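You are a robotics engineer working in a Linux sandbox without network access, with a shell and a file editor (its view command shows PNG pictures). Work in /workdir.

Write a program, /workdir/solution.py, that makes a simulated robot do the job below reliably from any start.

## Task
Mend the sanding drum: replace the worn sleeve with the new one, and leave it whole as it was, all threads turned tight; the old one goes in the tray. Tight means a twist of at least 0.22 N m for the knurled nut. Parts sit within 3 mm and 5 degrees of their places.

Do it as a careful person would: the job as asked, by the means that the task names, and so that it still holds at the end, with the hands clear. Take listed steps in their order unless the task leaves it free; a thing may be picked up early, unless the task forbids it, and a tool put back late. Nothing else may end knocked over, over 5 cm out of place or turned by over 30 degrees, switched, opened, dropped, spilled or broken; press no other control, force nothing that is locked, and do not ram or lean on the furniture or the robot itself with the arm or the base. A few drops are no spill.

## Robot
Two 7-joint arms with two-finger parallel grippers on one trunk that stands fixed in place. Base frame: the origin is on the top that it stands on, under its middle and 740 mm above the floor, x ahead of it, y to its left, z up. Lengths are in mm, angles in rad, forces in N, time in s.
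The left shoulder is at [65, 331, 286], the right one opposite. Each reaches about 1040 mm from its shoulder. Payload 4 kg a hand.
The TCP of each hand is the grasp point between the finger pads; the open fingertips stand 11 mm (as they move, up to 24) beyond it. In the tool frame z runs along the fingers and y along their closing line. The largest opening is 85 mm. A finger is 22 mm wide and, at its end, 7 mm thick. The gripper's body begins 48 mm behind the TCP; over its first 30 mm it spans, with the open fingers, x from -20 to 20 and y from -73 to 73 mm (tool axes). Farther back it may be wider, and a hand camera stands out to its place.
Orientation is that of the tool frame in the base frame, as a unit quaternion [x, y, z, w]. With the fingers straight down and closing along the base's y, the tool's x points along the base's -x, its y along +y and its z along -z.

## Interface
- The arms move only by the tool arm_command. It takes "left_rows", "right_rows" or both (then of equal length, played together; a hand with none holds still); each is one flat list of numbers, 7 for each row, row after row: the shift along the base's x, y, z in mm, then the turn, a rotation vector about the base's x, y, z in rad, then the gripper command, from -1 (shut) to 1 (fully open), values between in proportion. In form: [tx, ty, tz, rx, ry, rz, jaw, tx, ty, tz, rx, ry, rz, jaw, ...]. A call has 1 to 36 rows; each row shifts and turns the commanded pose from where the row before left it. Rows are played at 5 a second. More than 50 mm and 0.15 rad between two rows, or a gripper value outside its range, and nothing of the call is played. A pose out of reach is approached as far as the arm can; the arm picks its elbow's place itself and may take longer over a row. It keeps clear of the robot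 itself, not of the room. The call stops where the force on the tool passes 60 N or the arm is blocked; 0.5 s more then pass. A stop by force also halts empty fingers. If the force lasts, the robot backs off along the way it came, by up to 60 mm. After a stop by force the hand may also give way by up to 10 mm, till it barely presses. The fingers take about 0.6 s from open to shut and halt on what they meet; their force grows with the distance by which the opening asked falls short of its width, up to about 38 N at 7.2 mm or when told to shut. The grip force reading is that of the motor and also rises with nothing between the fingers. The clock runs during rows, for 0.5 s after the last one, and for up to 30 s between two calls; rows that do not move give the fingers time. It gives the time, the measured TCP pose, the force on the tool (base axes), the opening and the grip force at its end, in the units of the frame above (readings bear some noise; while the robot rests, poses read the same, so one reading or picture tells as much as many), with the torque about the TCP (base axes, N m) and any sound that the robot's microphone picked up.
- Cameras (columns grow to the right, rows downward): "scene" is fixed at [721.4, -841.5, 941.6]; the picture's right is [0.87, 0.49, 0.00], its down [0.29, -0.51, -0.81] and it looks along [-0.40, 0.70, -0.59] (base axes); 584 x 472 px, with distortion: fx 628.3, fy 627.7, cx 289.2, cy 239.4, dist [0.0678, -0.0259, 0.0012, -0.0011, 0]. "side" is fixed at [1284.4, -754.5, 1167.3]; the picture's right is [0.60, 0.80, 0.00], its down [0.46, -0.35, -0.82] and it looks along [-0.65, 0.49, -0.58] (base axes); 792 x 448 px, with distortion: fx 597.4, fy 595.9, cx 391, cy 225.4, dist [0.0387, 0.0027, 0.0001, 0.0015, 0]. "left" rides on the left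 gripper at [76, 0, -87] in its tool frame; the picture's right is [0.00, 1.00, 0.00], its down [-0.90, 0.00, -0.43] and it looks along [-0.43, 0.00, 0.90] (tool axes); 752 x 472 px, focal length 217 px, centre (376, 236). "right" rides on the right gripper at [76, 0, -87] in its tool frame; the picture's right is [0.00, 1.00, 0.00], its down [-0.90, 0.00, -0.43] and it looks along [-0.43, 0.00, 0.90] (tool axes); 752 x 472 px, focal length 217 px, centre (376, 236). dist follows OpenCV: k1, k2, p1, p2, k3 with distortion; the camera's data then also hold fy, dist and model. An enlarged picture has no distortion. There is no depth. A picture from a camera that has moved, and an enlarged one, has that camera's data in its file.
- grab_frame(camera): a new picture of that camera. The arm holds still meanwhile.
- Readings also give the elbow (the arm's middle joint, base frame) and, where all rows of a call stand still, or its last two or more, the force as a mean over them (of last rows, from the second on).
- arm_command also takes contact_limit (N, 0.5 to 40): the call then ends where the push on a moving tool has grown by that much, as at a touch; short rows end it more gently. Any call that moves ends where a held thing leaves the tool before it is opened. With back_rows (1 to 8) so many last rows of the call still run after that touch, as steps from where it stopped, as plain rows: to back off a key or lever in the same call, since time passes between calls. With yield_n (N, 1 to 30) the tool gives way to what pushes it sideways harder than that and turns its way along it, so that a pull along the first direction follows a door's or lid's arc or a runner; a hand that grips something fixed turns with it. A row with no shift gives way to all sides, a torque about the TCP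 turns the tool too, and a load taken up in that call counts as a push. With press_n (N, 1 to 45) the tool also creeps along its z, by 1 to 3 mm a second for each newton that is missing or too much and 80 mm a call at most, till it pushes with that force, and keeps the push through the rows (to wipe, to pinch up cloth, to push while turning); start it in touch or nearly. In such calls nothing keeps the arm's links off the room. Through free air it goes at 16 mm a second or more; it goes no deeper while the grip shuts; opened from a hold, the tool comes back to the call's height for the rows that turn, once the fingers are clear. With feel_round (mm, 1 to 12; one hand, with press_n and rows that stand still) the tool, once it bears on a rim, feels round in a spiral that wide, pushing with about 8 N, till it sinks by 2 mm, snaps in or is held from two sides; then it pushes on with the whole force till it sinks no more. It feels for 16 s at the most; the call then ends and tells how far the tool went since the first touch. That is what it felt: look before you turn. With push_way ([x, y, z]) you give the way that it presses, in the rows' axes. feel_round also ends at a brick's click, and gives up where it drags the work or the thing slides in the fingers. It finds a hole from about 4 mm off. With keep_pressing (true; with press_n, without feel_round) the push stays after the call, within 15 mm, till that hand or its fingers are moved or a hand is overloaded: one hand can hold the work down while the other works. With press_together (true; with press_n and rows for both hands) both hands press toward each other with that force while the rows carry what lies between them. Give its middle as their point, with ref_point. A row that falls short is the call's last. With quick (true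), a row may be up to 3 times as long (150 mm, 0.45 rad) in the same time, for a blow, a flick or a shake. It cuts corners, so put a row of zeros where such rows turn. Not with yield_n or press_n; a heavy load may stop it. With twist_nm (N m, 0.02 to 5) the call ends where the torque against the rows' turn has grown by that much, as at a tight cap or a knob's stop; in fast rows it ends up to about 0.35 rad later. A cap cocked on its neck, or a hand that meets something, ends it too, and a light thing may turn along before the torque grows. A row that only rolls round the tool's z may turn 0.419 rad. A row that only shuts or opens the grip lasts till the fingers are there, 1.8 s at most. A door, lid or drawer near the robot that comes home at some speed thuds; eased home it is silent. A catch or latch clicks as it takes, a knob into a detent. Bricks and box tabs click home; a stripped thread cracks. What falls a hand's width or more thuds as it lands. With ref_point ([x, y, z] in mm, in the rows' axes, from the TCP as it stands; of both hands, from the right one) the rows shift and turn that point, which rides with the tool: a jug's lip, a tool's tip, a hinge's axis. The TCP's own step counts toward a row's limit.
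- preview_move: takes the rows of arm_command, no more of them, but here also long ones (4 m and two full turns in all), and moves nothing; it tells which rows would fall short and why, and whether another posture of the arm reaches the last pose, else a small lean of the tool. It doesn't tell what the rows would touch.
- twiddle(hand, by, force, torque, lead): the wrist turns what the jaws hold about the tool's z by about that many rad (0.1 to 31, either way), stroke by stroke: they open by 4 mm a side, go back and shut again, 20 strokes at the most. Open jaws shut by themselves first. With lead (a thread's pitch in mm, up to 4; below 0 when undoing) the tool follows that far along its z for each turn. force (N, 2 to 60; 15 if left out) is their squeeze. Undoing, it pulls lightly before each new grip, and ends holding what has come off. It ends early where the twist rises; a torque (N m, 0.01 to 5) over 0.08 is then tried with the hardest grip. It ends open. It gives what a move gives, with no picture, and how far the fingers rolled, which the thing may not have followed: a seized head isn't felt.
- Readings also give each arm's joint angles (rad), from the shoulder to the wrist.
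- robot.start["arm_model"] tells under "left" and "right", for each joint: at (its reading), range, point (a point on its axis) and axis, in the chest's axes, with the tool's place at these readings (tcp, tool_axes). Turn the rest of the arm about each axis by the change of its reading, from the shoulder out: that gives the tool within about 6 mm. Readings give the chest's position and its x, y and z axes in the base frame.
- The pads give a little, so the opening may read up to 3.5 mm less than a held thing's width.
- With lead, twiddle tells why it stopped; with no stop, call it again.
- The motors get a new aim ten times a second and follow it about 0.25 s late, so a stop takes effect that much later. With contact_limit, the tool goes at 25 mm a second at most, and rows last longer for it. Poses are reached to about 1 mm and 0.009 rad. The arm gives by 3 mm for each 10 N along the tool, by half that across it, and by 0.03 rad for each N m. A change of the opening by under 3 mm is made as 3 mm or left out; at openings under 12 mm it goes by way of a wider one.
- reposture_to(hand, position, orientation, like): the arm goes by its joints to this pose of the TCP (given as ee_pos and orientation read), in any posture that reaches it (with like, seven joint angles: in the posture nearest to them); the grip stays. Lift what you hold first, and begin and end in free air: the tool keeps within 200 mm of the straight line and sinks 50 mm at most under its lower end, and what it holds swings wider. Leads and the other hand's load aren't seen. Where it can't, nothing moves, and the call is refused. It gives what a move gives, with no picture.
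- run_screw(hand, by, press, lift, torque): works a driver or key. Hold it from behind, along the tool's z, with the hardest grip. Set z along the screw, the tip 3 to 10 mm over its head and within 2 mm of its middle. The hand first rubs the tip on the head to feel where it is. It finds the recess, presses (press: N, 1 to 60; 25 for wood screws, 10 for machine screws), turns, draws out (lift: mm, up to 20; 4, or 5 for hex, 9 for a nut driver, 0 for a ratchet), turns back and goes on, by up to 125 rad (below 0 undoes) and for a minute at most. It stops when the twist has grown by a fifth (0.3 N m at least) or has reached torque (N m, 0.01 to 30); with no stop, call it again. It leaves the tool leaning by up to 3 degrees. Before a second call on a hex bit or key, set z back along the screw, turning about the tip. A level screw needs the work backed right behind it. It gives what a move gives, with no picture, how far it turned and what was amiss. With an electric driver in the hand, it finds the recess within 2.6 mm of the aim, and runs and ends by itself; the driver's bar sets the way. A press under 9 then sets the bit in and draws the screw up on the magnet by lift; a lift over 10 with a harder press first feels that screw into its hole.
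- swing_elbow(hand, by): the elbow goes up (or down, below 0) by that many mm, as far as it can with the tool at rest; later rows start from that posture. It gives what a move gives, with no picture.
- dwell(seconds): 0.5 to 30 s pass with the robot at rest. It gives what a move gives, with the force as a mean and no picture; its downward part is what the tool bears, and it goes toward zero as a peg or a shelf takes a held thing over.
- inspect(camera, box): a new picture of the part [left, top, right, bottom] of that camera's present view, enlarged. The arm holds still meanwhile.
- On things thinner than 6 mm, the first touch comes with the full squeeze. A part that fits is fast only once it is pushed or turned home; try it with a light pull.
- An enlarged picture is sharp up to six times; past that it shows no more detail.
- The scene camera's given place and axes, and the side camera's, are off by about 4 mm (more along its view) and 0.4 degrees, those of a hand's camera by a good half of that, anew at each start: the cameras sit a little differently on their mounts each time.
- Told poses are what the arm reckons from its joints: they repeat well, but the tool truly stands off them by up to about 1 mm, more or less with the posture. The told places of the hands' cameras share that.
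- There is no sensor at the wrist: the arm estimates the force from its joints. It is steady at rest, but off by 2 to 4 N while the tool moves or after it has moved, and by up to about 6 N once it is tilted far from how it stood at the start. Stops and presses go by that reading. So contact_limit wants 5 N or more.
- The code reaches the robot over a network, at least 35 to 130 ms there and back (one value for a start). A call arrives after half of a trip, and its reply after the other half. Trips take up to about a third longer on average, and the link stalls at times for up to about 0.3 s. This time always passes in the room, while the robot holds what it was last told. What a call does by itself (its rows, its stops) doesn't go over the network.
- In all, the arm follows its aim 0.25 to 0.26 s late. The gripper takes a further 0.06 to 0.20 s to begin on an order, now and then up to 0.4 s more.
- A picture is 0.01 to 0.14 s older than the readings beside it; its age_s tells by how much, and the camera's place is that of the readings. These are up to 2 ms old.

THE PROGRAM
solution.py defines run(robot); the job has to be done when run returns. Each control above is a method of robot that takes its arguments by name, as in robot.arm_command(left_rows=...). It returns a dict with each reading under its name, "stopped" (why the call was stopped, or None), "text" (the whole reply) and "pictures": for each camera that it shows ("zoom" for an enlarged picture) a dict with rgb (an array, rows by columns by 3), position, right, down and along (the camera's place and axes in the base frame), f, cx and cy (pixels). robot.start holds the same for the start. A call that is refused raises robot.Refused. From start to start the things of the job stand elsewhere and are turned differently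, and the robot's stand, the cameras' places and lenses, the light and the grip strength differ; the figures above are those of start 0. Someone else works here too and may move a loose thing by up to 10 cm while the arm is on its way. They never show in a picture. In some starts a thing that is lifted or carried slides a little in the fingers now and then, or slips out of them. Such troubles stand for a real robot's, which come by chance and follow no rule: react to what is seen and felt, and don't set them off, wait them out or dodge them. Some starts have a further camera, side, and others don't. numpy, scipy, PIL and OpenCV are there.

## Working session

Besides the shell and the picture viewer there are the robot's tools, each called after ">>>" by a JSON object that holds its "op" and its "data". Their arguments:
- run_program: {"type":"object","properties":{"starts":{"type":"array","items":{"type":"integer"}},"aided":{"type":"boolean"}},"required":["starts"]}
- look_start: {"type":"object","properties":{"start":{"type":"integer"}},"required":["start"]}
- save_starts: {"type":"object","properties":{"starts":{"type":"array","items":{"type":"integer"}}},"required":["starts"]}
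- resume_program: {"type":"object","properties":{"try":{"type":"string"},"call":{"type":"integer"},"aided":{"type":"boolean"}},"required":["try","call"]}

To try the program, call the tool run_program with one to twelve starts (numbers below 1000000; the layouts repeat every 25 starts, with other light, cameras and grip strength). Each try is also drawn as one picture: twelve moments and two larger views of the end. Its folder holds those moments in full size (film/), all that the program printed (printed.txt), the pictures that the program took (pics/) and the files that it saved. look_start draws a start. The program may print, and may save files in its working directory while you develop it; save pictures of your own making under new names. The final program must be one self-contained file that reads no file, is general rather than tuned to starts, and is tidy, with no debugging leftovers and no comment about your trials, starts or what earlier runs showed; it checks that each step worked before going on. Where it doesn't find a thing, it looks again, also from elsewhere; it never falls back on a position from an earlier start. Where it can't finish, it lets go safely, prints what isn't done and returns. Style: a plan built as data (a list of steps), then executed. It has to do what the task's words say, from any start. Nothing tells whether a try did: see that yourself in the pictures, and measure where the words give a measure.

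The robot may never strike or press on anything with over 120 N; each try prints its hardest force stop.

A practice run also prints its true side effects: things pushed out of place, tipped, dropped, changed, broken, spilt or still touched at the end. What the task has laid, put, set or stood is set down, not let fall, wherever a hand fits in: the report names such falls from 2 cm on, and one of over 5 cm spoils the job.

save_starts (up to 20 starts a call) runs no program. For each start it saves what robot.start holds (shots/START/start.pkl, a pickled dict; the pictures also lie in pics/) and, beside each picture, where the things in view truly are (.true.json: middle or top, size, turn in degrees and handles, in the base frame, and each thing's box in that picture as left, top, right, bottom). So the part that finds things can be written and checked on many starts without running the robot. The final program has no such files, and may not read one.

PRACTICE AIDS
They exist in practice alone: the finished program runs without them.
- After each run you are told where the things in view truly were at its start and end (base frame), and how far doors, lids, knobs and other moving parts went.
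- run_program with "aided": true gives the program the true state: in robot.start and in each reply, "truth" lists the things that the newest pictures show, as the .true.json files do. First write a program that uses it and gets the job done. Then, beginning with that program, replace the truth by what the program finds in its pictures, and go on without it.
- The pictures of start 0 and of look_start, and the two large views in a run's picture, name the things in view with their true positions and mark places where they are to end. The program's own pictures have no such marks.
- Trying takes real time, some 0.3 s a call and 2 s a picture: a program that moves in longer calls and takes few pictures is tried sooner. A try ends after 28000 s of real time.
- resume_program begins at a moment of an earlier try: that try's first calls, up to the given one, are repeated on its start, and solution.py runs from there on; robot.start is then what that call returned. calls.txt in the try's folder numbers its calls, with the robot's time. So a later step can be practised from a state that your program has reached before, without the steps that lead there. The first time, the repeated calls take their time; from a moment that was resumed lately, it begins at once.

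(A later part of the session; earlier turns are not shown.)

```bash
cd /workdir && cat src/b_see.py
```

```text
# ---------------------------------------------------------------- seeing

def colour_cast(rgb):
    """The tint that a camera gives to grey things."""
    hsv = cv2.cvtColor(rgb, cv2.COLOR_RGB2HSV)
    grey = rgb[(hsv[..., 1] < 55) & (hsv[..., 2] > 30)].astype(float)
    if len(grey) < 500:
        return np.ones(3)
    return np.median(grey / grey.mean(1, keepdims=True), 0)


def likeness(rgb, colour):
    """From 0 to 1: how well each pixel has the named colour."""
    (hue_low, hue_high), (sat_low, sat_high) = COLOURS[colour]
    hue, sat, value = cv2.split(cv2.cvtColor(rgb, cv2.COLOR_RGB2HSV))
    hue = (hue + 60) % 360 - 60
    if colour == "brass":  # glare bleaches the metal
        glare = rgb[..., :2].min(-1) > 0.88
        hue, sat = np.where(glare, 45, hue), np.where(glare, 0.6, sat)
    margins = [(hue - hue_low) / 8, (hue_high - hue) / 8, (sat - sat_low) / 0.16,
               (sat_high - sat) / 0.16, (value - 0.08) / 0.06]
    return np.clip(np.min(margins, 0) + 0.5, 0, 1).astype(np.float32)


class View:
    """A picture together with its camera."""

    def __init__(self, picture, cast, shift=0.0):
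        self.position = np.array(picture["position"], float) + shift
        self.axes = np.array([picture[key] for key in ("right", "down", "along")], float)
        self.focal = np.array([picture["f"], picture.get("fy", picture["f"])], float)
        self.middle = np.array([picture["cx"], picture["cy"]], float)
        self.dist = picture.get("dist")
        self.rgb = cv2.GaussianBlur((picture["rgb"] / (255 * cast)).astype(np.float32), (0, 0), 0.7)
        self.size = np.array(self.rgb.shape[1::-1])
        self._patches = {}

    def _distort(self, xy):
        if self.dist is None:
            return xy
        k1, k2, p1, p2, k3 = self.dist
        x, y = xy[..., 0], xy[..., 1]
        r2 = np.minimum(x * x + y * y, 1.0)
        gain = 1 + r2 * (k1 + r2 * (k2 + r2 * k3))
        return np.stack([x * gain + 2 * p1 * x * y + p2 * (r2 + 2 * x * x),
                         y * gain + 2 * p2 * x * y + p1 * (r2 + 2 * y * y)], -1)

    def depth(self, points):
        return (points - self.position) @ self.axes[2]

    def project(self, points):
        local = (points - self.position) @ self.axes.T
        return self.middle + self.focal * self._distort(local[..., :2] / np.maximum(local[..., 2:], 1))

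    def shows(self, points):
        pixels = self.project(points)
        return (self.depth(points) > 20) & np.all((pixels > 1) & (pixels < self.size - 2), -1)

    def on_plane(self, pixel, z):
        """Where the ray through a pixel meets the level z, or None."""
        seen = (np.asarray(pixel) - self.middle) / self.focal
        ray = np.append(2 * seen - self._distort(seen), 1) @ self.axes
        if ray[2] > -0.1 or self.position[2] < z + 20:
            return None
        return self.position + ray * (z - self.position[2]) / ray[2]

    def sample(self, pixels):
        return cv2.remap(self.rgb, pixels.astype(np.float32), None, cv2.INTER_LINEAR,
                         borderMode=cv2.BORDER_REPLICATE)

    def patches(self, colour):
        """The convex outlines of all patches of a colour."""
        if colour not in self._patches:
            mask = likeness(self.rgb, colour) > 0.5
            found = outlines(mask)
            if colour == "red":  # from above, a sleeve is mostly its brown inside
                found += outlines(mask | (likeness(self.rgb, "tan") > 0.3), mask)
            self._patches[colour] = found
        return self._patches[colour]


def outlines(mask, seed=None):
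    """Convex outlines of the regions of a mask; with seed, of those that hold enough of it."""
    mask = cv2.morphologyEx(mask.astype(np.uint8), cv2.MORPH_CLOSE, np.ones((3, 3), np.uint8))
    count, labels, stats, _ = cv2.connectedComponentsWithStats(mask)
    found = []
    for label in sorted(range(1, count), key=lambda k: -stats[k, 4])[:40]:
        x, y, w, h, area = stats[label]
        region = labels[y:y + h, x:x + w] == label
        if area < 15 or min(w, h) < 4:
            continue
        if seed is None or seed[y:y + h, x:x + w][region].mean() > 0.12:
            found.append(hull(np.argwhere(region)[:, ::-1] + (x, y)))
    return [shape for shape in found if cv2.contourArea(shape) > 10]


def hull(pixels):
    return cv2.convexHull(np.asarray(pixels, np.float32))[:, 0]


def centroid(shape):
    moments = cv2.moments(shape)
    return np.array([moments["m10"], moments["m01"]]) / max(moments["m00"], 1e-6)


def rims(part, pose, count=16):
    """Points on the rims of a round part."""
    across = unit(np.cross(pose.axis, [1, 0, 0] if abs(pose.axis[0]) < 0.7 else [0, 1, 0]))
    angles = np.linspace(0, math.tau, count, endpoint=False)
    circle = np.outer(np.cos(angles), across) + np.outer(np.sin(angles), np.cross(pose.axis, across))
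    return np.vstack([pose.centre + r * circle + h * pose.axis for r, h in part.profile])


def tray_corners(pose):
    """The tray's eight corners; its pose's axis is its long side."""
    frame = np.array([pose.axis, np.cross(UP, pose.axis), UP])
    signs = np.array([(a, b, c) for c in (-1, 1) for a, b in ((-1, -1), (1, -1), (1, 1), (-1, 1))])
    return pose.centre + (signs * TRAY_SIZE / 2) @ frame


def overlap(view, colour, points):
    """From 0 to 1: how well the outline of these points matches a patch of the colour."""
    if view.shows(points).mean() < 0.5 or view.depth(points).min() < 20:
        return 0.0
    shape = hull(view.project(points))
    area, best = cv2.contourArea(shape), 0.0
    for patch in view.patches(colour):
        patch_area = cv2.contourArea(patch)
        if 0.2 * area < patch_area < 5 * area:
            common = min(cv2.intersectConvexConvex(shape, patch)[0], area, patch_area)
            best = max(best, common / (area + patch_area - common))
    return best


def guesses(view, colour, points_of, z, axes):
    """For each patch of the colour, the pose at height z that would look most like it."""
    for patch in view.patches(colour):
        middle = view.on_plane(centroid(patch), z)
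        if middle is None or flat_distance(middle, (0, 0)) > 1000:
            continue
        options = []
        for axis in axes:
            points = points_of(Pose(middle, axis))
            drawn = view.on_plane(centroid(hull(view.project(points))), z)
            if drawn is not None:
                pose = Pose(2 * middle - drawn, axis)
                options.append((overlap(view, colour, points_of(pose)), pose))
        if options:
            score, pose = max(options, key=lambda option: option[0])
            if score > 0.4:
                yield pose


def spot(views, features, z, axes=(UP,), accept=None):
    """The pose at height z that the views agree on best, and how well (0 to 1).

    features are pairs of a colour and a function from a pose to the points of that colour.
    The score is that of the second best view, which a drawing of the thing can't satisfy.
    """
    def scores(pose):
        shapes = [(colour, points_of(pose)) for colour, points_of in features]
        return sorted((np.mean([overlap(view, *shape) for shape in shapes]) for view in views),
                      reverse=True)

    def moved(pose, x):
        return Pose(pose.centre + [x[0], x[1], 0], turn(UP * x[2] / 50) @ pose.axis)

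    poses = [pose for view in views for pose in guesses(view, *features[0], z, axes)
             if accept is None or accept(pose)]
    if not poses:
        return None, 0.0
    best = max(poses, key=lambda pose: np.sum(np.square(scores(pose)[:3])) + scores(pose)[:2][-1])
    fit = minimize(lambda x: -np.sum(np.square(scores(moved(best, x)))), np.zeros(3),
                   method="Nelder-Mead",
                   options={"initial_simplex": np.vstack([np.zeros(3), 4 * np.eye(3)]), "maxfev": 60})
    best = moved(best, fit.x)
    return best, scores(best)[:2][-1]


def silhouette(view, part, pose, count=96):
    """Points spread along a part's outline as the view has it, and the outward normals there."""
    points = rims(part, pose, 72)
    pixels = view.project(points)
    order = cv2.convexHull(pixels.astype(np.float32), returnPoints=False)[:, 0]
    order = np.append(order, order[0])
    way = np.append(0, np.cumsum(np.linalg.norm(np.diff(pixels[order], axis=0), axis=1)))
    stops = np.linspace(0, way[-1], count, endpoint=False)
    points = np.column_stack([np.interp(stops, way, points[order, k]) for k in range(3)])
    pixels = view.project(points)
    tangents = np.roll(pixels, -1, 0) - np.roll(pixels, 1, 0)
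    normals = tangents[:, ::-1] * [1, -1] / np.linalg.norm(tangents, axis=1, keepdims=True)
    outward = np.sign(np.sum(normals * (pixels - pixels.mean(0))))
    return points, normals * (-outward if part is NUT_BORE else outward)


def edge_gaps(view, colour, pixels, normals, reach):
    """How far along each normal the colour ends (pixels), and whether it does."""
    steps = np.arange(-int(reach) - 4, int(reach) + 5)
    strip = view.sample(pixels[:, None] + steps[:, None] * normals[:, None])
    like = likeness(strip, colour)
    if colour == "brass":  # only the bright top counts; the side mirrors what is around
        like *= strip[..., 0]
        like /= max(np.median(like.max(1)), 0.1)
    inside = (like[:, :-8] + like[:, 1:-7] + like[:, 2:-6]) / 3
    outside = (like[:, 6:-2] + like[:, 7:-1] + like[:, 8:]) / 3
    drop = np.clip(inside - outside, 0, 1)
    contrast = np.linalg.norm(strip[:, 5:-3] - strip[:, 3:-5], axis=2)
    strength = drop * np.sqrt(contrast)
    rows, best = np.arange(len(pixels)), np.clip(strength.argmax(1), 1, strength.shape[1] - 2)
    before, peak, after = (strength[rows, best + k] for k in (-1, 0, 1))
    between = np.clip((after - before) / np.maximum(2 * (2 * peak - before - after), 1e-6), -0.5, 0.5)
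    return steps[4:-4][best] + between, drop[rows, best] > 0.25


def fit_outline(view, part, pose, slack, tilt_slack=0.0, reach=8.0):
    """Shift and tilt a part till its outline lies on the picture's edges.

    slack is how far the pose may be off along x, y and z.  Gives the pose, and the share
    of the outline that was found.
    """
    start, change = pose, np.zeros(6)
    stiffness = np.diag(1 / np.square(np.maximum([*slack, *[tilt_slack] * 3], 1e-5)))
    share = 0.0
    for span in (reach, reach, reach * 0.7, reach / 2, reach / 3, 1.5, 1.0, 0.8):
        if view.depth(rims(part, pose)).min() < 20:
            return start, 0.0
        points, normals = silhouette(view, part, pose)
        pixels = view.project(points)
        scale = view.focal[0] / view.depth(points)
        gaps, found = edge_gaps(view, part.colour, pixels, normals, max(3, span * scale.mean()))
        gaps, found = gaps / scale, found & view.shows(points)
        share = np.mean(found & (np.abs(gaps) < 0.6))
        pulls = np.column_stack([np.sum((view.project(points + 0.01 * e) - pixels) * normals, 1)
                                 for e in np.eye(3)]) / (0.01 * scale[:, None])
        slopes = np.hstack([pulls, np.cross(points - pose.centre, pulls)])
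        step = np.zeros(6)
        for _ in range(5):
            weights = found / (1 + np.square((gaps - slopes @ step) / (span / 3))) ** 2
            weighted = slopes.T * weights / max(0.5, span / 3) ** 2
            step = np.linalg.solve(weighted @ slopes + stiffness, weighted @ gaps - stiffness @ change)
        change += step
        pose = Pose(start.centre + change[:3], turn(change[3:]) @ start.axis)
    return pose, share
```

```bash
cd /workdir && cat src/c_move.py src/d_room.py
```

```text
# ---------------------------------------------------------------- moving

UPPER_ARM, FOREARM, WRIST_TO_TCP = 420.8, 314.4, 309.5
FINGERS_DOWN = np.diag([1.0, -1.0, -1.0])

Posture = namedtuple("Posture", "joints elbow wrist")


def looking_down(point, yaw):
    """The fingers straight down, the hand's camera on the side that yaw points to."""
    return Tool(np.array(point, float), turn(UP * yaw) @ FINGERS_DOWN)


def shifted(tool, shift):
    return Tool(tool.point + shift, tool.frame)


def at_height(tool, z):
    return shifted(tool, UP * (z - tool.point[2]))


def yaw_of(tool):
    return math.atan2(tool.frame[0, 1], -tool.frame[1, 1])


def planned_hold(part, lean=0.0):
    """A part's pose in the tool frame when the wrist leans this far toward the camera."""
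    axis = (turn([0, lean, 0]) @ FINGERS_DOWN).T @ UP
    return Pose(-part.grip * axis, axis)


def held_pose(tool, hold):
    return Pose(tool.point + tool.frame @ hold.centre, tool.frame @ hold.axis)


def tool_for(hold, pose, yaw):
    """The tool pose that has a part so held at this pose, turned by yaw about the part's axis."""
    frame = align(UP, pose.axis) @ turn(UP * yaw) @ align(FINGERS_DOWN @ hold.axis, UP) @ FINGERS_DOWN
    return Tool(pose.centre - frame @ hold.centre, frame)


class Hand:
    """One arm with its gripper and its camera."""

    def __init__(self, robot, name, readings):
        self.robot, self.name, self.readings = robot, name, readings
        self.sign = 1 if name == "right" else -1
        base = robot.start["arm_model"][name]["point"][0]
        self.shoulder = np.array([base[0], base[1], 0.0]) + robot.start["chest position"]
        self.opening = 85.0
        self.camera_shift = np.zeros(3)
        self.cast = None

    def read(self, what):
        return np.array(self.readings[f"{self.name}_{what}"], float)

    @property
    def tool(self):
        return Tool(self.read("ee_pos"), Rotation.from_quat(self.read("orientation")).as_matrix())

    def call(self, control, **arguments):
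        try:
            reply = getattr(self.robot, control)(**arguments)
        except self.robot.Refused as refusal:
            raise Setback(f"{control} was refused: {refusal}") from refusal
        self.readings.update(reply)
        return reply

    def posture(self, tool):
        """The posture with the elbow on top that reaches a tool pose, or None."""
        wrist = tool.point - WRIST_TO_TCP * tool.frame[:, 2]
        span = wrist - self.shoulder
        length = np.linalg.norm(span)
        if not 256 < length < 722 or math.hypot(*span[:2]) < 120:
            return None
        swing = math.atan2(span[1], span[0])
        bend = math.acos((length ** 2 - UPPER_ARM ** 2 - FOREARM ** 2) / (2 * UPPER_ARM * FOREARM))
        tip = math.acos(span[2] / length) - math.atan2(FOREARM * math.sin(bend),
                                                       UPPER_ARM + FOREARM * math.cos(bend))
        local = (turn(UP * swing) @ turn([0, tip + bend, 0])).T @ tool.frame
        twist, nod = math.atan2(local[1, 2], local[0, 2]), math.acos(np.clip(local[2, 2], -1, 1))
        roll = wrap(math.pi - math.atan2(local[2, 1], -local[2, 0]))
        if abs(swing) > 2.9 or abs(twist) > 1.6 or not 0.15 < nod < 1.95 or abs(roll) > 2.9:
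            return None
        joints = [self.sign * swing, tip, 0.0, bend, -self.sign * twist, nod, self.sign * roll]
        elbow = self.shoulder + UPPER_ARM * (math.sin(tip) * heading(swing) + math.cos(tip) * UP)
        return Posture(joints, elbow, wrist)

    def play(self, steps, **options):
        """Play rows of a shift and a turn.  Gives whether a touch or a twist ended them."""
        rows = [float(value) for step in steps for value in (*step, self.opening / 42.5 - 1)]
        stopped = self.call("arm_command", **{f"{self.name}_rows": rows}, **options)["stopped"]
        if stopped and ("left the tool" in stopped or not options):
            raise Setback(f"the {self.name} arm stopped: {stopped}")
        return bool(stopped)

    def error(self, goal):
        tool = self.tool
        return np.append(goal.point - tool.point,
                         Rotation.from_matrix(goal.frame @ tool.frame.T).as_rotvec())

    def glide(self, goal, step=25.0, **options):
        """Go to a tool pose in a straight line."""
        way = self.error(goal)
        count = math.ceil(max(np.linalg.norm(way[:3]) / step, np.linalg.norm(way[3:]) / 0.14, 0.1))
        count = min(count, 36)
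        stopped = self.play([way / count] * count, **options)
        if not stopped and np.linalg.norm(self.error(goal)[:3]) > 8:
            raise Setback(f"the {self.name} arm fell short of its aim")
        return stopped

    def settle(self, goal, within=0.45):
        """Glide to a tool pose and trim off what the joints' friction leaves over."""
        for _ in range(4):
            error = self.error(goal)
            if np.linalg.norm(error[:3]) < within and np.linalg.norm(error[3:]) < 0.006:
                break
            self.glide(goal)

    def lower(self, z, limit=7.0, step=4.0):
        """Go straight down to a height, unless something is touched first.  Gives whether it was."""
        return self.glide(at_height(self.tool, z), step, contact_limit=limit)

    def roll(self, angle):
        """Turn about the tool's own axis; above 0 is anticlockwise, seen from above."""
        count = math.ceil(abs(angle) / 0.4)
        self.play([np.append(np.zeros(3), -self.tool.frame[:, 2] * angle / count)] * count)

    def set_opening(self, opening):
        if opening != self.opening:
            self.opening = opening
            self.play([np.zeros(6)])

    def repose(self, goal, joints):
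        """Go to a tool pose by the joints, into the posture nearest to the given one."""
        reply = self.call("reposture_to", hand=self.name, position=goal.point.tolist(),
                          orientation=Rotation.from_matrix(goal.frame).as_quat().tolist(),
                          like=[float(angle) for angle in joints])
        if reply["stopped"]:
            raise Setback(f"the {self.name} arm stopped: {reply['stopped']}")

    def stand_by(self, work):
        """Stand the arm upright, leaning away from the work."""
        swing = math.atan2(work[1] - self.shoulder[1], work[0] - self.shoulder[0])
        joints = [self.sign * swing, -0.3, 0.0, 0.4, 0.0, 1.6, self.read("joint angles")[6]]
        model = self.robot.start["arm_model"][self.name]
        frame, shift = np.eye(3), np.zeros(3)
        for at, point, axis, angle in zip(model["at"], model["point"], model["axis"], joints):
            joint = turn(unit(axis) * (angle - at))
            shift = shift + frame @ (point - joint @ point)
            frame = frame @ joint
        point = frame @ model["tcp"] + shift + self.robot.start["chest position"]
        self.repose(Tool(point, frame @ np.array(model["tool_axes"]).T), joints)

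    def view(self, picture):
        if self.cast is None:
            self.cast = colour_cast(picture["rgb"])
        return View(picture, self.cast, self.tool.frame @ self.camera_shift)

    def look(self):
        return self.view(self.call("grab_frame", camera=self.name)["pictures"][self.name])

    def look_closely(self, part, pose, border=14):
        """An enlarged view of a part's place."""
        wide = self.robot.start["pictures"][self.name]
        tool, start = self.tool, self.robot.start
        start_frame = Rotation.from_quat(start[f"{self.name}_orientation"]).as_matrix()
        points = (rims(part, pose) - tool.point) @ tool.frame @ start_frame.T + start[f"{self.name}_ee_pos"]
        camera = View(wide, np.ones(3))
        pixels = camera.project(points)
        margin = border * camera.focal[0] / max(camera.depth(points).mean(), 50)
        box = np.clip([pixels.min(0) - margin, pixels.max(0) + margin], 0, camera.size)
        if np.min(box[1] - box[0]) < 10:
            raise Setback(f"the {part.name} is out of sight")
        reply = self.call("inspect", camera=self.name, box=[int(v) for v in box.ravel()])
        return self.view(reply["pictures"]["zoom"])


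# ---------------------------------------------------------------- the room to move in

# The robot's own mast, as capsules: two ends and a radius.
MAST = [((0, 0, 0), (0, 0, 25), 52), ((-100, 15, 88), (55, 15, 88), 19),
        ((-100, -15, 88), (55, -15, 88), 19), ((0, 0, 100), (-155, 0, 735), 19)]

CELL = 10.0
GRID_CORNER = np.array([-500.0, -900.0])
GRID = np.stack(np.meshgrid(np.arange(135) * CELL + GRID_CORNER[0],
                            np.arange(181) * CELL + GRID_CORNER[1], [0.0], indexing="ij"), -1)[:, :, 0]


def hand_spheres(opening):
    """The gripper, its cameras and the wrist as spheres in the tool frame: x, y, z, radius."""
    half = opening / 2
    finger = [(0, half + 4, 8, 11), (0, half + 8, -12, 14), (0, half + 12, -35, 17),
              (0, half + 8, -58, 22), (50, 24, -155, 28)]
    middle = [(0, 0, -72, 25), (82, 0, -92, 25), (50, 0, -105, 16), (-32, 0, -125, 32)]
    middle += [(0, 0, z, 46) for z in (-115, -160, -210, -260, -310)]
    return np.array(middle + finger + [(x, -y, z, r) for x, y, z, r in finger], float)


def capsule_gaps(spheres, capsules):
    """For each sphere, the gap to the nearest capsule."""
    starts, ends, radii = (np.array(column, float) for column in zip(*capsules))
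    spans = ends - starts
    offsets = spheres[:, None, :3] - starts
    along = np.clip(np.sum(offsets * spans, -1) / np.maximum(np.sum(spans * spans, -1), 1e-9), 0, 1)
    gaps = np.linalg.norm(offsets - along[..., None] * spans, axis=-1) - radii
    return gaps.min(1) - spheres[:, 3]


def distance_from(mask):
    """For each cell of the grid, how far the nearest cell of the mask is."""
    return cv2.distanceTransform((~mask).astype(np.uint8), cv2.DIST_L2, 5) * CELL


def at_cells(layer, points):
    cells = np.round((np.asarray(points)[..., :2] - GRID_CORNER) / CELL).astype(int)
    cells = np.clip(cells, 0, np.array(layer.shape) - 1)
    return layer[cells[..., 0], cells[..., 1]]


class Bench:
    """Where the bench top is bare, and where something unknown stands on it or beyond it."""

    def __init__(self, views, drum, known):
        """known: capsules of the things whose places are known."""
        from_drum = np.linalg.norm(GRID[..., :2] - drum[:2], axis=-1)
        votes = np.zeros(GRID.shape[:2])
        for view in views:
            shown = view.shows(GRID)
            rgb = cv2.medianBlur(view.sample(view.project(GRID)), 3) + 0.01
            tone = np.log(rgb[..., [2, 1]] / rgb[..., :1])
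            light = np.log(rgb.sum(-1))
            near = shown & (from_drum > 80) & (from_drum < 220) & (tone[..., 0] > 0.15)
            if near.sum() > 30:
                own_tone, own_light = np.median(tone[near], 0), np.median(light[near])
                votes += (shown & (np.linalg.norm(tone - own_tone, axis=-1) < 0.45 * np.linalg.norm(own_tone))
                          & (np.abs(light - own_light + 0.15) < 0.65))
        bare = cv2.morphologyEx((votes >= 2).astype(np.uint8), cv2.MORPH_OPEN, np.ones((3, 3), np.uint8))
        count, labels = cv2.connectedComponents(bare)
        bare = np.isin(labels, [k for k in range(1, count) if np.sum((labels == k) & (from_drum < 200)) > 30])
        if bare.sum() < 100:
            raise Setback("the bench top was not recognised")
        top = np.zeros(bare.shape, np.uint8)
        cv2.fillConvexPoly(top, cv2.convexHull(np.argwhere(bare)[:, ::-1].astype(np.int32)), 1)
        feet = np.column_stack([GRID.reshape(-1, 3) + 20 * UP, np.zeros(bare.size)])
        explained = capsule_gaps(feet, known).reshape(bare.shape) < 45
        unknown = ((top > 0) & (votes < 1) & ~explained).astype(np.uint8)
        unknown = cv2.morphologyEx(unknown, cv2.MORPH_OPEN, np.ones((7, 7), np.uint8)) > 0
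        self.top = top > 0
        self.bare_around = distance_from(~bare)
        self.to_edge = distance_from(~self.top)
        self.to_unknown = distance_from(unknown) - distance_from(~unknown)
        self.to_walls = 90 + self.to_edge - distance_from(self.top)

    def gaps(self, spheres):
        """For each sphere, the gap to unknown things, which are taken to be steep and 280 mm high."""
        beside = at_cells(self.to_unknown, spheres) + 0.15 * spheres[:, 2]
        gaps = np.minimum(np.maximum(beside, spheres[:, 2] - 280), at_cells(self.to_walls, spheres))
        return gaps - spheres[:, 3]


def crowding(gap):
    """The cost of passing something with this gap."""
    return (max(0.0, 35 - gap) / 12) ** 2 + 2 * max(0.0, 6 - gap)
```

```bash
cd /workdir && cat src/e_job.py src/z_dev.py
```

```text
# ---------------------------------------------------------------- the job

HOVER = 45.0  # how far above its goal the hand stops to look
STROKE = 2.0  # rad that the nut is turned between two grips
LEVEL_AXES = [heading(angle) for angle in np.arange(12) * math.pi / 12]
DRUM_FEATURES = [("blue", lambda pose: rims(RING, pose)),
                 ("brass", lambda pose: rims(NUT, upright(pose.centre, NUT.seat)))]
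TRAY_FEATURES = [("yellow", tray_corners)]

# Where the hand goes to look over the bench: x, y away from its own side, z and yaw.
LOOKOUTS = [(170, -60, 360, 0.0), (190, 110, 360, 0.0), (230, 230, 360, 0.0),
            (330, 60, 380, 0.0), (150, 60, 400, 1.6), (280, -150, 380, -0.6)]


def features_of(part):
    return [(part.colour, lambda pose: rims(part, pose))]


class Job:
    """What is known about the things on the bench, and the steps that the plan is made of."""

    def __init__(self, robot):
        self.robot = robot
        readings = dict(robot.start)
        self.hands = [Hand(robot, name, readings) for name in ("left", "right")]
        self.hand = None
        self.drum = self.tray = self.bench = None
        self.drum_yaw = 0.0
        self.poses = {}
        self.load = None

    # ---- room and ways

    def other_hand(self):
        return self.hands[self.hand is self.hands[0]]

    def on_drum(self, pose):
        return flat_distance(pose.centre, self.drum) < 12

    def obstacles(self, skip=None, with_drum=True):
        other = self.other_hand()
        capsules = MAST + [(other.shoulder, other.read("elbow"), 58)]
        for hand in self.hands:
            capsules += [(hand.shoulder * [1, 1, 0], hand.shoulder, 48), (hand.shoulder, hand.shoulder, 72)]
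        if self.drum is not None and with_drum:
            capsules += [(self.drum, self.drum + CORE_TOP * UP, 30), (self.drum - 10 * UP, self.drum - 10 * UP, 74)]
        if self.tray is not None:
            rim = tray_corners(self.tray)[4:] - 10 * UP
            capsules += [(a, b, 10) for a, b in zip(rim, np.roll(rim, 1, 0))]
        for part, pose in self.poses.items():
            if part is not skip and not self.on_drum(pose):
                half = pose.axis * max(0, part.height - part.radius) / 2
                capsules.append((pose.centre - half, pose.centre + half, part.radius))
        return capsules

    def gap(self, tool, opening, obstacles, load=None):
        """The least gap that the arm leaves at a tool pose; -inf where it can't take that pose."""
        posture = self.hand.posture(tool)
        if posture is None:
            return -math.inf
        spheres = hand_spheres(opening)
        body = spheres[:, 2] < -50
        spheres[:, :3] = tool.point + spheres[:, :3] @ tool.frame.T
        above_bench = np.min(spheres[body, 2] - spheres[body, 3])
        more = [(*point, 48) for point in np.linspace(posture.elbow, posture.wrist, 6)]
        if load:
            part, hold = load
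            pose = held_pose(tool, hold)
            foot = pose.centre - pose.axis * part.height / 2
            more += [(*point, 0) for point in (foot, *rims(part, pose, 8))]
        spheres = np.vstack([spheres, more])
        gap = min(above_bench, capsule_gaps(spheres, obstacles).min())
        return gap if self.bench is None else min(gap, max(self.bench.gaps(spheres).min(), -12))

    def travel(self, goal):
        """Go up, across and down to a tool pose, by the lowest way that has room."""
        hand, start, obstacles = self.hand, self.hand.tool, self.obstacles()
        way = (goal.point - start.point) * [1, 1, 0]
        yaws = yaw_of(start), yaw_of(goal)
        leans = [turn(-UP * yaw) @ tool.frame for yaw, tool in zip(yaws, (start, goal))]
        lean_change = Rotation.from_matrix(leans[1] @ leans[0].T).as_rotvec()
        sideways = np.cross(UP, way) / max(np.linalg.norm(way), 100)
        short = wrap(yaws[1] - yaws[0])
        best = (math.inf, None)
        for swing in (short, short - math.copysign(math.tau, short)):
            legs = math.ceil(max(np.linalg.norm(way) / 150, abs(swing) / 1.6, 0.1))
            for rise in (0, 30, 70, 120, 190):
                for bulge in (0, 50, -50, 110, -110):
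                    detour = (rise + abs(bulge)) / 25 + abs(swing)
                    if detour >= best[0]:
                        continue
                    origin = at_height(start, max(start.point[2], goal.point[2]) + rise).point
                    count = max(legs, 2 if bulge else 1) * 5
                    route = [Tool(origin + t * way + math.sin(math.pi * t) * bulge * sideways,
                                  turn(UP * (yaws[0] + t * swing)) @ turn(t * lean_change) @ leans[0])
                             for t in np.arange(1, count + 1) / count]
                    gap = min(self.gap(tool, hand.opening or self.load[0].radius * 2, obstacles, self.load)
                              for tool in route)
                    if gap > -13 and detour + crowding(gap) < best[0]:
                        best = (detour + crowding(gap), route)
        if best[1] is None:
            raise Setback("no free way was found")
        route = best[1]
        if route[0].point[2] > start.point[2] + 2:
            hand.glide(at_height(start, route[0].point[2]), 40)
        for tool in route[4::5]:
            hand.repose(tool, hand.posture(tool).joints)
        if route[-1].point[2] > goal.point[2] + 2:
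            hand.glide(goal, 30)

    def rise_clear(self, part, pose):
        """How far a part has to rise from a pose to be carried off."""
        foot = pose.centre[2] - part.height / 2
        return max(HOVER, STUD_TOP + 16 - foot) if self.on_drum(pose) else HOVER

    def best_approach(self, part, hold, pose, yaw):
        """The cost and the tool pose of the roomiest way to hold a part at a pose, near a yaw."""
        obstacles = self.obstacles(part, with_drum=not self.on_drum(pose))
        best = (math.inf, None)
        for angle in math.atan2(pose.axis[1], pose.axis[0]) + np.arange(24) * math.tau / 24:
            tool = tool_for(hold, pose, angle)
            if abs(tool.frame[2, 1]) > 0.1 or tool.frame[2, 2] > -0.6:
                continue
            top = max(tool.point[2] + self.rise_clear(part, pose), 180 + part.height)
            gap = min(self.gap(at_height(tool, z), part.opening, obstacles)
                      for z in np.linspace(tool.point[2], top, 4))
            cost = crowding(gap) + 0.5 * abs(wrap(yaw_of(tool) - yaw))
            if gap > -13 and cost < best[0]:
                best = (cost, tool)
        return best

    def plan_grip(self, part, target):
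        """The cost, hold and tool pose of the best grip for taking a part to a target."""
        leans = (0, 0.2, -0.2, 0.35, -0.35, 0.5, -0.5, math.pi / 4) if part.height > 30 else (0,)
        best = (math.inf, None, None)
        for lean in leans:
            hold, cost = planned_hold(part, lean), 8 * abs(lean)
            if cost < best[0]:
                taking, tool = self.best_approach(part, hold, self.poses[part], yaw_of(self.hand.tool))
                if tool is not None:
                    cost += taking + self.best_approach(part, hold, target, yaw_of(tool))[0]
                    if cost < best[0]:
                        best = (cost, hold, tool)
        return best

    def free_place(self, part):
        """A bare place on the bench, near the drum, where a part can be set down and taken again."""
        places = GRID[::2, ::2].reshape(-1, 3)
        room = np.minimum(at_cells(self.bench.bare_around, places), at_cells(self.bench.to_edge, places) - 15)
        spheres = np.column_stack([places + 20 * UP, np.zeros(len(places))])
        room = np.minimum(room, capsule_gaps(spheres, self.obstacles(part)))
        cost = np.linalg.norm(places - self.drum, axis=1) / 40 + np.square(np.clip(90 - room, 0, None) / 18)
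        cost[(room < part.radius + 12) | self.over_tray(places)] = math.inf
        best = (math.inf, None)
        for k in np.argsort(cost)[:120]:
            if cost[k] >= best[0]:
                break
            pose = upright(places[k], part.height / 2)
            total = cost[k] + self.best_approach(part, planned_hold(part), pose, self.drum_yaw)[0]
            if total < best[0]:
                best = (total, pose)
        if best[1] is None:
            raise Setback(f"there is no free place for the {part.name}")
        return best[1]

    def over_tray(self, points, margin=0.0):
        sides = np.array([self.tray.axis, np.cross(UP, self.tray.axis)])
        return np.all(np.abs((points - self.tray.centre) @ sides.T) < TRAY_SIZE[:2] / 2 - margin, -1)

    # ---- looking

    def use(self, hand, work):
        """Make this the working hand, and stand the other arm out of its way."""
        if hand is self.hand:
            return
        if self.hand is not None:
            self.travel(self.lookouts()[0])
        self.hand = hand
        self.other_hand().stand_by(work)
        if hand.tool.point[2] < 400:
            hand.glide(at_height(hand.tool, 400), 40)
        goal = self.lookouts()[0]
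        hand.repose(goal, hand.posture(goal).joints)

    def lookouts(self):
        sign = self.hand.sign
        return [looking_down((x, sign * y, z), sign * yaw) for x, y, z, yaw in LOOKOUTS]

    def fixed_views(self):
        pictures = [self.hand.call("grab_frame", camera=name)["pictures"][name]
                    for name in ("scene", "side") if name in self.robot.start["pictures"]]
        return [View(picture, colour_cast(picture["rgb"])) for picture in pictures]

    def glance(self):
        """Take a wide picture, and follow the loose things that are no longer where they were."""
        view = self.hand.look()

        def follow(pose, features, axes):
            colour, points_of = features[0]
            if overlap(view, colour, points_of(pose)) > 0.72:
                return pose
            found, score = spot([view], features, pose.centre[2], axes,
                                lambda guess: flat_distance(guess.centre, pose.centre) < 135)
            return found if score > 0.68 else pose

        self.tray = follow(self.tray, TRAY_FEATURES, LEVEL_AXES)
        for part, pose in self.poses.items():
            if not self.on_drum(pose):
                self.poses[part] = follow(pose, features_of(part), [pose.axis])

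    def measure(self, part, pose, slack=(8, 8, 0.3)):
        """A part's exact pose, from an enlarged picture of where it should be."""
        found, share = fit_outline(self.hand.look_closely(part, pose), part, pose, slack)
        if share < 0.55:
            raise Setback(f"the {part.name} is not where it was expected")
        return found

    def measure_hold(self):
        """See how the part sits in the fingers."""
        (part, hold), tool = self.load, self.hand.tool
        expected = held_pose(tool, hold)
        view = self.hand.look_closely(part, expected)
        pose, share = fit_outline(view, part, expected, (5, 5, 5), 0.1)
        if share < 0.5:
            raise Setback(f"the {part.name} is not seen in the fingers")
        if part is NUT:
            pose, share = fit_outline(view, NUT_BORE, pose, (2, 2, 2), 0.05, 1.5)
        self.load = part, Pose((pose.centre - tool.point) @ tool.frame, pose.axis @ tool.frame)

    # ---- handling

    def check_grip(self, part):
        if abs(self.hand.read("width") - 2 * part.radius + 1) > 4:
            raise Setback(f"the {part.name} is not in the fingers")

    def pick_up(self, part, target):
        hand = self.hand
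        self.glance()
        _, hold, tool = self.plan_grip(part, target)
        if hold is None:
            raise Setback(f"the {part.name} can't be reached")
        planned = self.poses[part]
        hand.set_opening(part.opening)
        self.travel(at_height(tool, max(tool.point[2] + HOVER, 205 * self.on_drum(planned))))
        pose = self.poses[part] = self.measure(part, planned)
        tool = shifted(tool, pose.centre - planned.centre)
        hand.settle(at_height(tool, hand.tool.point[2]), 1.0)
        if hand.lower(tool.point[2], 9, 5):
            raise Setback(f"the fingers met something on the way to the {part.name}")
        hand.settle(tool, 0.6)
        hand.set_opening(part.squeeze)
        self.check_grip(part)
        self.load = part, hold
        self.measure_hold()
        self.lift()

    def lift(self):
        part = self.load[0]
        rise = self.rise_clear(part, self.poses.pop(part))
        self.hand.glide(shifted(self.hand.tool, rise * UP), 12)
        self.check_grip(part)

    def bring_over(self, target):
        """Carry the load to above a target.  Gives the tool pose that puts it there."""
        part, hold = self.load
        _, tool = self.best_approach(part, hold, target, yaw_of(self.hand.tool))
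        if tool is None:
            raise Setback(f"the place for the {part.name} can't be reached")
        rise = self.rise_clear(part, target) + 15 * self.over_tray(target.centre)
        self.travel(shifted(tool, rise * UP))
        self.check_grip(part)
        self.measure_hold()
        return tool_for(self.load[1], target, yaw_of(tool))

    def let_go(self, pose):
        part, hand = self.load[0], self.hand
        hand.set_opening(part.opening)
        self.load, self.poses[part] = None, pose
        hand.glide(at_height(hand.tool, max(hand.tool.point[2] + HOVER, 205 * self.on_drum(pose))), 20)

    def set_down(self, target):
        hand, part = self.hand, self.load[0]
        tool = self.bring_over(target)
        hand.glide(at_height(tool, hand.tool.point[2]))
        touched = hand.lower(tool.point[2] - 6)
        if not touched or hand.tool.point[2] > tool.point[2] + 4:
            raise Setback(f"the {part.name} didn't come to rest where it should")
        self.let_go(target)

    def slide_on(self, target):
        """Put the load over the stud, or over the core, and down to its target."""
        hand, part = self.hand, self.load[0]
        tool = self.bring_over(target)
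        entry = (CORE_TOP if part is NEW else STUD_TOP) + part.height / 2 - target.centre[2]
        hand.glide(at_height(tool, hand.tool.point[2]))
        hand.settle(shifted(tool, (entry + 3) * UP), 0.35)
        for _ in range(3):
            hand.lower(tool.point[2] - 4, step=3)
            if hand.tool.point[2] < tool.point[2] + 2.5:
                self.let_go(target)
                return
            way_down = {"push_way": [0, 0, -1]}
            hand.play([np.zeros(6)] * 5, press_n=10, feel_round=3, **way_down)
        raise Setback(f"the {part.name} didn't go on")

    def at_nut(self, height, yaw):
        return looking_down(self.drum + (height + NUT.grip) * UP, self.drum_yaw + yaw)

    def reach_for_nut(self, height, yaw):
        self.hand.set_opening(NUT.opening)
        tool = self.at_nut(height, yaw)
        self.travel(at_height(tool, 210))
        self.hand.settle(at_height(tool, 210), 1.0)
        if self.hand.lower(tool.point[2], 9, 5):
            raise Setback("the fingers met something on the way to the nut")

    def nut_height(self, expected):
        return self.measure(NUT, upright(self.drum, expected), (0.2, 0.2, 8)).centre[2]

    # ---- the steps of the plan

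    def survey(self):
        """Find the drum, the new sleeve and the tray, and see where the bench is free."""
        if self.hand is None:
            ys = [hand.tool.point[1] for hand in self.hands]
            self.use(self.hands[int(np.argmin(np.abs(ys)))], (120, 0.5 * np.mean(ys)))
        views, own = [], []
        for count, lookout in enumerate(self.lookouts(), 1):
            self.travel(lookout)
            own.append(self.hand.look())
            if count < 3:
                continue
            found = [spot(own + views, DRUM_FEATURES, RING.seat),
                     spot(own + views, features_of(NEW), NEW.height / 2),
                     spot(own + views, TRAY_FEATURES, TRAY_SIZE[2] / 2, LEVEL_AXES)]
            if min(score for _, score in found) > 0.5:
                break
            views = self.fixed_views()
        else:
            raise Setback("the drum, the new sleeve or the tray was not found")
        drum, self.poses[NEW], self.tray = (pose for pose, _ in found)
        self.drum = drum.centre * [1, 1, 0]
        self.bench = Bench(own, self.drum, self.obstacles())
        self.use(max(self.hands, key=lambda hand: flat_distance(hand.shoulder, self.drum)), self.drum)

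    def measure_drum(self):
        """See the ring from three sides: that gives the drum's axis and the camera's true place."""
        hand, obstacles = self.hand, self.obstacles(with_drum=False)

        def cost(yaw):
            return 0.3 * abs(yaw) + crowding(min(
                self.gap(looking_down(self.drum + z * UP, yaw + side * STROKE / 2), NUT.opening, obstacles)
                for side in np.linspace(-1, 1, 7) for z in (170, 210)))

        self.drum_yaw = min(np.linspace(-3, 3, 41), key=cost)
        hand.set_opening(NUT.opening + 10)
        hand.camera_shift = np.zeros(3)
        slopes, seen = [], []
        for side in (1, 0, -1):
            self.travel(looking_down(self.drum + 205 * UP, self.drum_yaw + side * STROKE / 2))
            ring = self.measure(RING, upright(self.drum, RING.seat), (10, 10, 5))
            slopes.append(np.hstack([np.eye(3)[:, :2], -hand.tool.frame]))
            seen.append(ring.centre - RING.seat * UP)
        slopes, seen = np.vstack(slopes), np.hstack(seen)
        fit = np.linalg.lstsq(slopes, seen, rcond=None)[0]
        if np.abs(slopes @ fit - seen).max() > 1.0:
            raise Setback("the views of the drum disagree")
        self.drum, hand.camera_shift = np.append(fit[:2], 0), fit[2:]
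        for part in (WORN, RING, NUT):
            self.poses[part] = upright(self.drum, part.seat)

    def undo_nut(self):
        """Turn the nut anticlockwise till a light pull lifts it off."""
        hand, height = self.hand, self.poses[NUT].centre[2]
        self.reach_for_nut(height, -STROKE / 2)
        for _ in range(45):
            hand.settle(self.at_nut(height, -STROKE / 2), 0.8)
            hand.set_opening(NUT.squeeze)
            self.check_grip(NUT)
            hand.roll(STROKE)
            height = min(height + PITCH * STROKE / math.tau, THREAD_START)
            self.poses[NUT] = upright(self.drum, height)
            if height > THREAD_START - 0.5:
                before = hand.tool
                if not hand.glide(shifted(before, 7 * UP), 2, contact_limit=7) and hand.error(before)[2] < -4:
                    self.load = NUT, planned_hold(NUT)
                    self.lift()
                    return
            hand.set_opening(NUT.opening)
            hand.roll(-STROKE)
        raise Setback("the nut doesn't come off")

    def carry(self, part, target, put):
        if self.load is None:
            self.pick_up(part, target())
        put(target())

    def set_aside(self, part):
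        self.carry(part, lambda: self.free_place(part), self.set_down)

    def put_in_tray(self, part):
        self.carry(part, lambda: upright(self.tray.centre, TRAY_FLOOR + part.height / 2), self.set_down)

    def fit(self, part):
        height = THREAD_START if part is NUT else part.seat
        self.carry(part, lambda: upright(self.drum, height), self.slide_on)
        self.measure(part, self.poses[part], (1, 1, 8))

    def tighten_nut(self):
        """Run the nut down and turn it on till it stands the twist asked for."""
        hand, height = self.hand, self.poses[NUT].centre[2]
        self.reach_for_nut(height, STROKE / 2)
        for stroke in range(45):
            hand.settle(self.at_nut(height, STROKE / 2), 0.8)
            if stroke % 3 == 0:
                height = self.nut_height(height)
            before = yaw_of(hand.tool)
            reply = hand.call("twiddle", hand=hand.name, by=STROKE, force=20, torque=TIGHT, lead=PITCH)
            turned = wrap(before - yaw_of(hand.tool))
            height = max(NUT.seat, height - PITCH * turned / math.tau)
            hand.opening = None
            hand.set_opening(NUT.opening)
            if "rose to the torque" in reply["text"] and turned < 0.25:
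                height = self.nut_height(height)
                if height < NUT.seat + 1.2:
                    self.poses[NUT] = upright(self.drum, NUT.seat)
                    return
            if turned > 0.1:
                hand.roll(turned)
        raise Setback("the nut doesn't get tight")

    def finish(self):
        self.hand.glide(at_height(self.hand.tool, 300))

    def recover(self):
        pass


PLAN = [
    ("find the drum, the new sleeve and the tray", Job.survey),
    ("measure the drum", Job.measure_drum),
    ("undo the nut", Job.undo_nut),
    ("set the nut aside", Job.set_aside, NUT),
    ("set the ring aside", Job.set_aside, RING),
    ("put the worn sleeve in the tray", Job.put_in_tray, WORN),
    ("fit the new sleeve", Job.fit, NEW),
    ("put the ring back", Job.fit, RING),
    ("put the nut back", Job.fit, NUT),
    ("tighten the nut", Job.tighten_nut),
    ("clear the hand away", Job.finish),
]


def run(robot):
    job = Job(robot)
    for number, (what, step, *arguments) in enumerate(PLAN):
        try:
            step(job, *arguments)
        except Setback as setback:
            print(f"Could not {what}: {setback}.")
            return
        print(f"Done: {what}.")


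# ---- development wrapper (not part of the final program)
import pickle, time, traceback
np.set_printoptions(precision=2, suppress=True, linewidth=220)
LOG = open('log.txt', 'w')
def log(*a):
    print(*a, file=LOG, flush=True)
_call = Hand.call
STATE = {'n': 0, 'truth': {}}
def call(self, control, **k):
    STATE['n'] += 1
    try:
        r = _call(self, control, **k)
    except Setback as e:
        log('   !', e); raise
    h = self.name
    if control in ('grab_frame', 'inspect'):
        for c, p in r['pictures'].items():
            pickle.dump({'pic': {a: b for a, b in p.items() if a != 'rgb'}, 'tool': tuple(self.tool), 'shift': self.camera_shift, 'cast': self.cast, 'truth': r.get('truth')}, open(f"p{STATE['n']:03d}.pkl", 'wb'))
        ch = []
        for t in r.get('truth') or []:
            key = (t.get('centre', t.get('top')), t.get('tilt'))
            nm = t['name'] + ('_top' if 'top' in t else '')
            if STATE['truth'].get(nm) != key: ch.append((nm, *key))
            STATE['truth'][nm] = key
        log(f"{STATE['n']:4d} {control} {k.get('camera')}", ch or '')
    else:
        extra = [x[:200] for x in r['text'].split('\n') if not x.startswith(('left_', 'right_', 'chest', 'clock', 'right joints', 'left joints', 'stops so far', 'head'))]
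        opts = {a: b for a, b in k.items() if a not in ('hand', 'position', 'orientation', 'like') and not a.endswith('_rows')}
        t = self.tool
        log(f"{STATE['n']:4d} t={r['clock']:.1f} {control[:7]} {h[0]} p={t.point} yaw={math.degrees(yaw_of(t)):.0f} tilt={math.degrees(angle_between(-t.frame[:,2],UP)):.1f} w={r[h+'_width']} g={r[h+'_gripper_force']} F={r[h+'_contact_force']} Tz={r[h+'_ft_torque'][2]} j3={r[h+'_joint angles'][2]:.1f}", opts or '', extra or '')
    return r
Hand.call = call
_fit = fit_outline
def fit_outline(view, part, pose, *a, **k):
    p, s = _fit(view, part, pose, *a, **k)
    log(f"        fit {part.name}: {p.centre} d={p.centre - pose.centre} tilt={np.degrees(p.axis[:2])} share={s:.2f}")
    return p, s
_spot = spot
def spot(views, features, *a, **k):
    p, s = _spot(views, features, *a, **k)
    log(f"        spot {features[0][0]} in {len(views)}: {p and p.centre} {p and p.axis} score={s:.2f}")
    return p, s
def traced(name, show=None):
    f = getattr(Job, name)
    def g(self, *a, **k):
        t0 = time.process_time()
        log(f"  > {name}", *[x.name for x in a if isinstance(x, Part)])
        r = f(self, *a, **k)
        if show: log(f"  < {name}", show(self, r), f'cpu {time.process_time()-t0:.1f}')
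        return r
    setattr(Job, name, g)
traced('measure_hold', lambda s, r: (s.load[1].centre, np.degrees(s.load[1].axis[:2])))
traced('plan_grip', lambda s, r: (r[0], r[1] and np.degrees(r[1].axis[0]), r[2] and np.degrees(yaw_of(r[2]))))
traced('free_place', lambda s, r: r.centre)
traced('travel'); traced('recover')
_print = print
_run = run
def run(robot):
    global print
    def print(*a, **k):
        _print(*a, **k)
        if 'file' not in k: _print('##', *a, file=LOG, flush=True)
    t0 = time.time()
    _init = Job.__init__
    def init(self, r): _init(self, r); STATE['job'] = self
    Job.__init__ = init
    try:
        _run(robot)
    except Exception:
        print(traceback.format_exc())
    j = STATE['job']
    print('drum', j.drum, 'yaw', round(j.drum_yaw, 2), 'cam', j.hand.camera_shift, 'calls', STATE['n'], 'clock', j.hand.readings['clock'], 'real', round(time.time() - t0))
    if j.bench is not None:
        b = j.bench; im = np.zeros((*b.top.shape, 3), np.uint8); im[b.top] = 70; im[b.bare_around > 0] = (150, 110, 70); im[b.bare_around > 55] = (100, 200, 100); im[b.to_unknown < 0] = (0, 0, 255)
        cv2.imwrite('bench.png', cv2.resize(im[::-1, ::-1], None, fx=3, fy=3, interpolation=cv2.INTER_NEAREST))
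```

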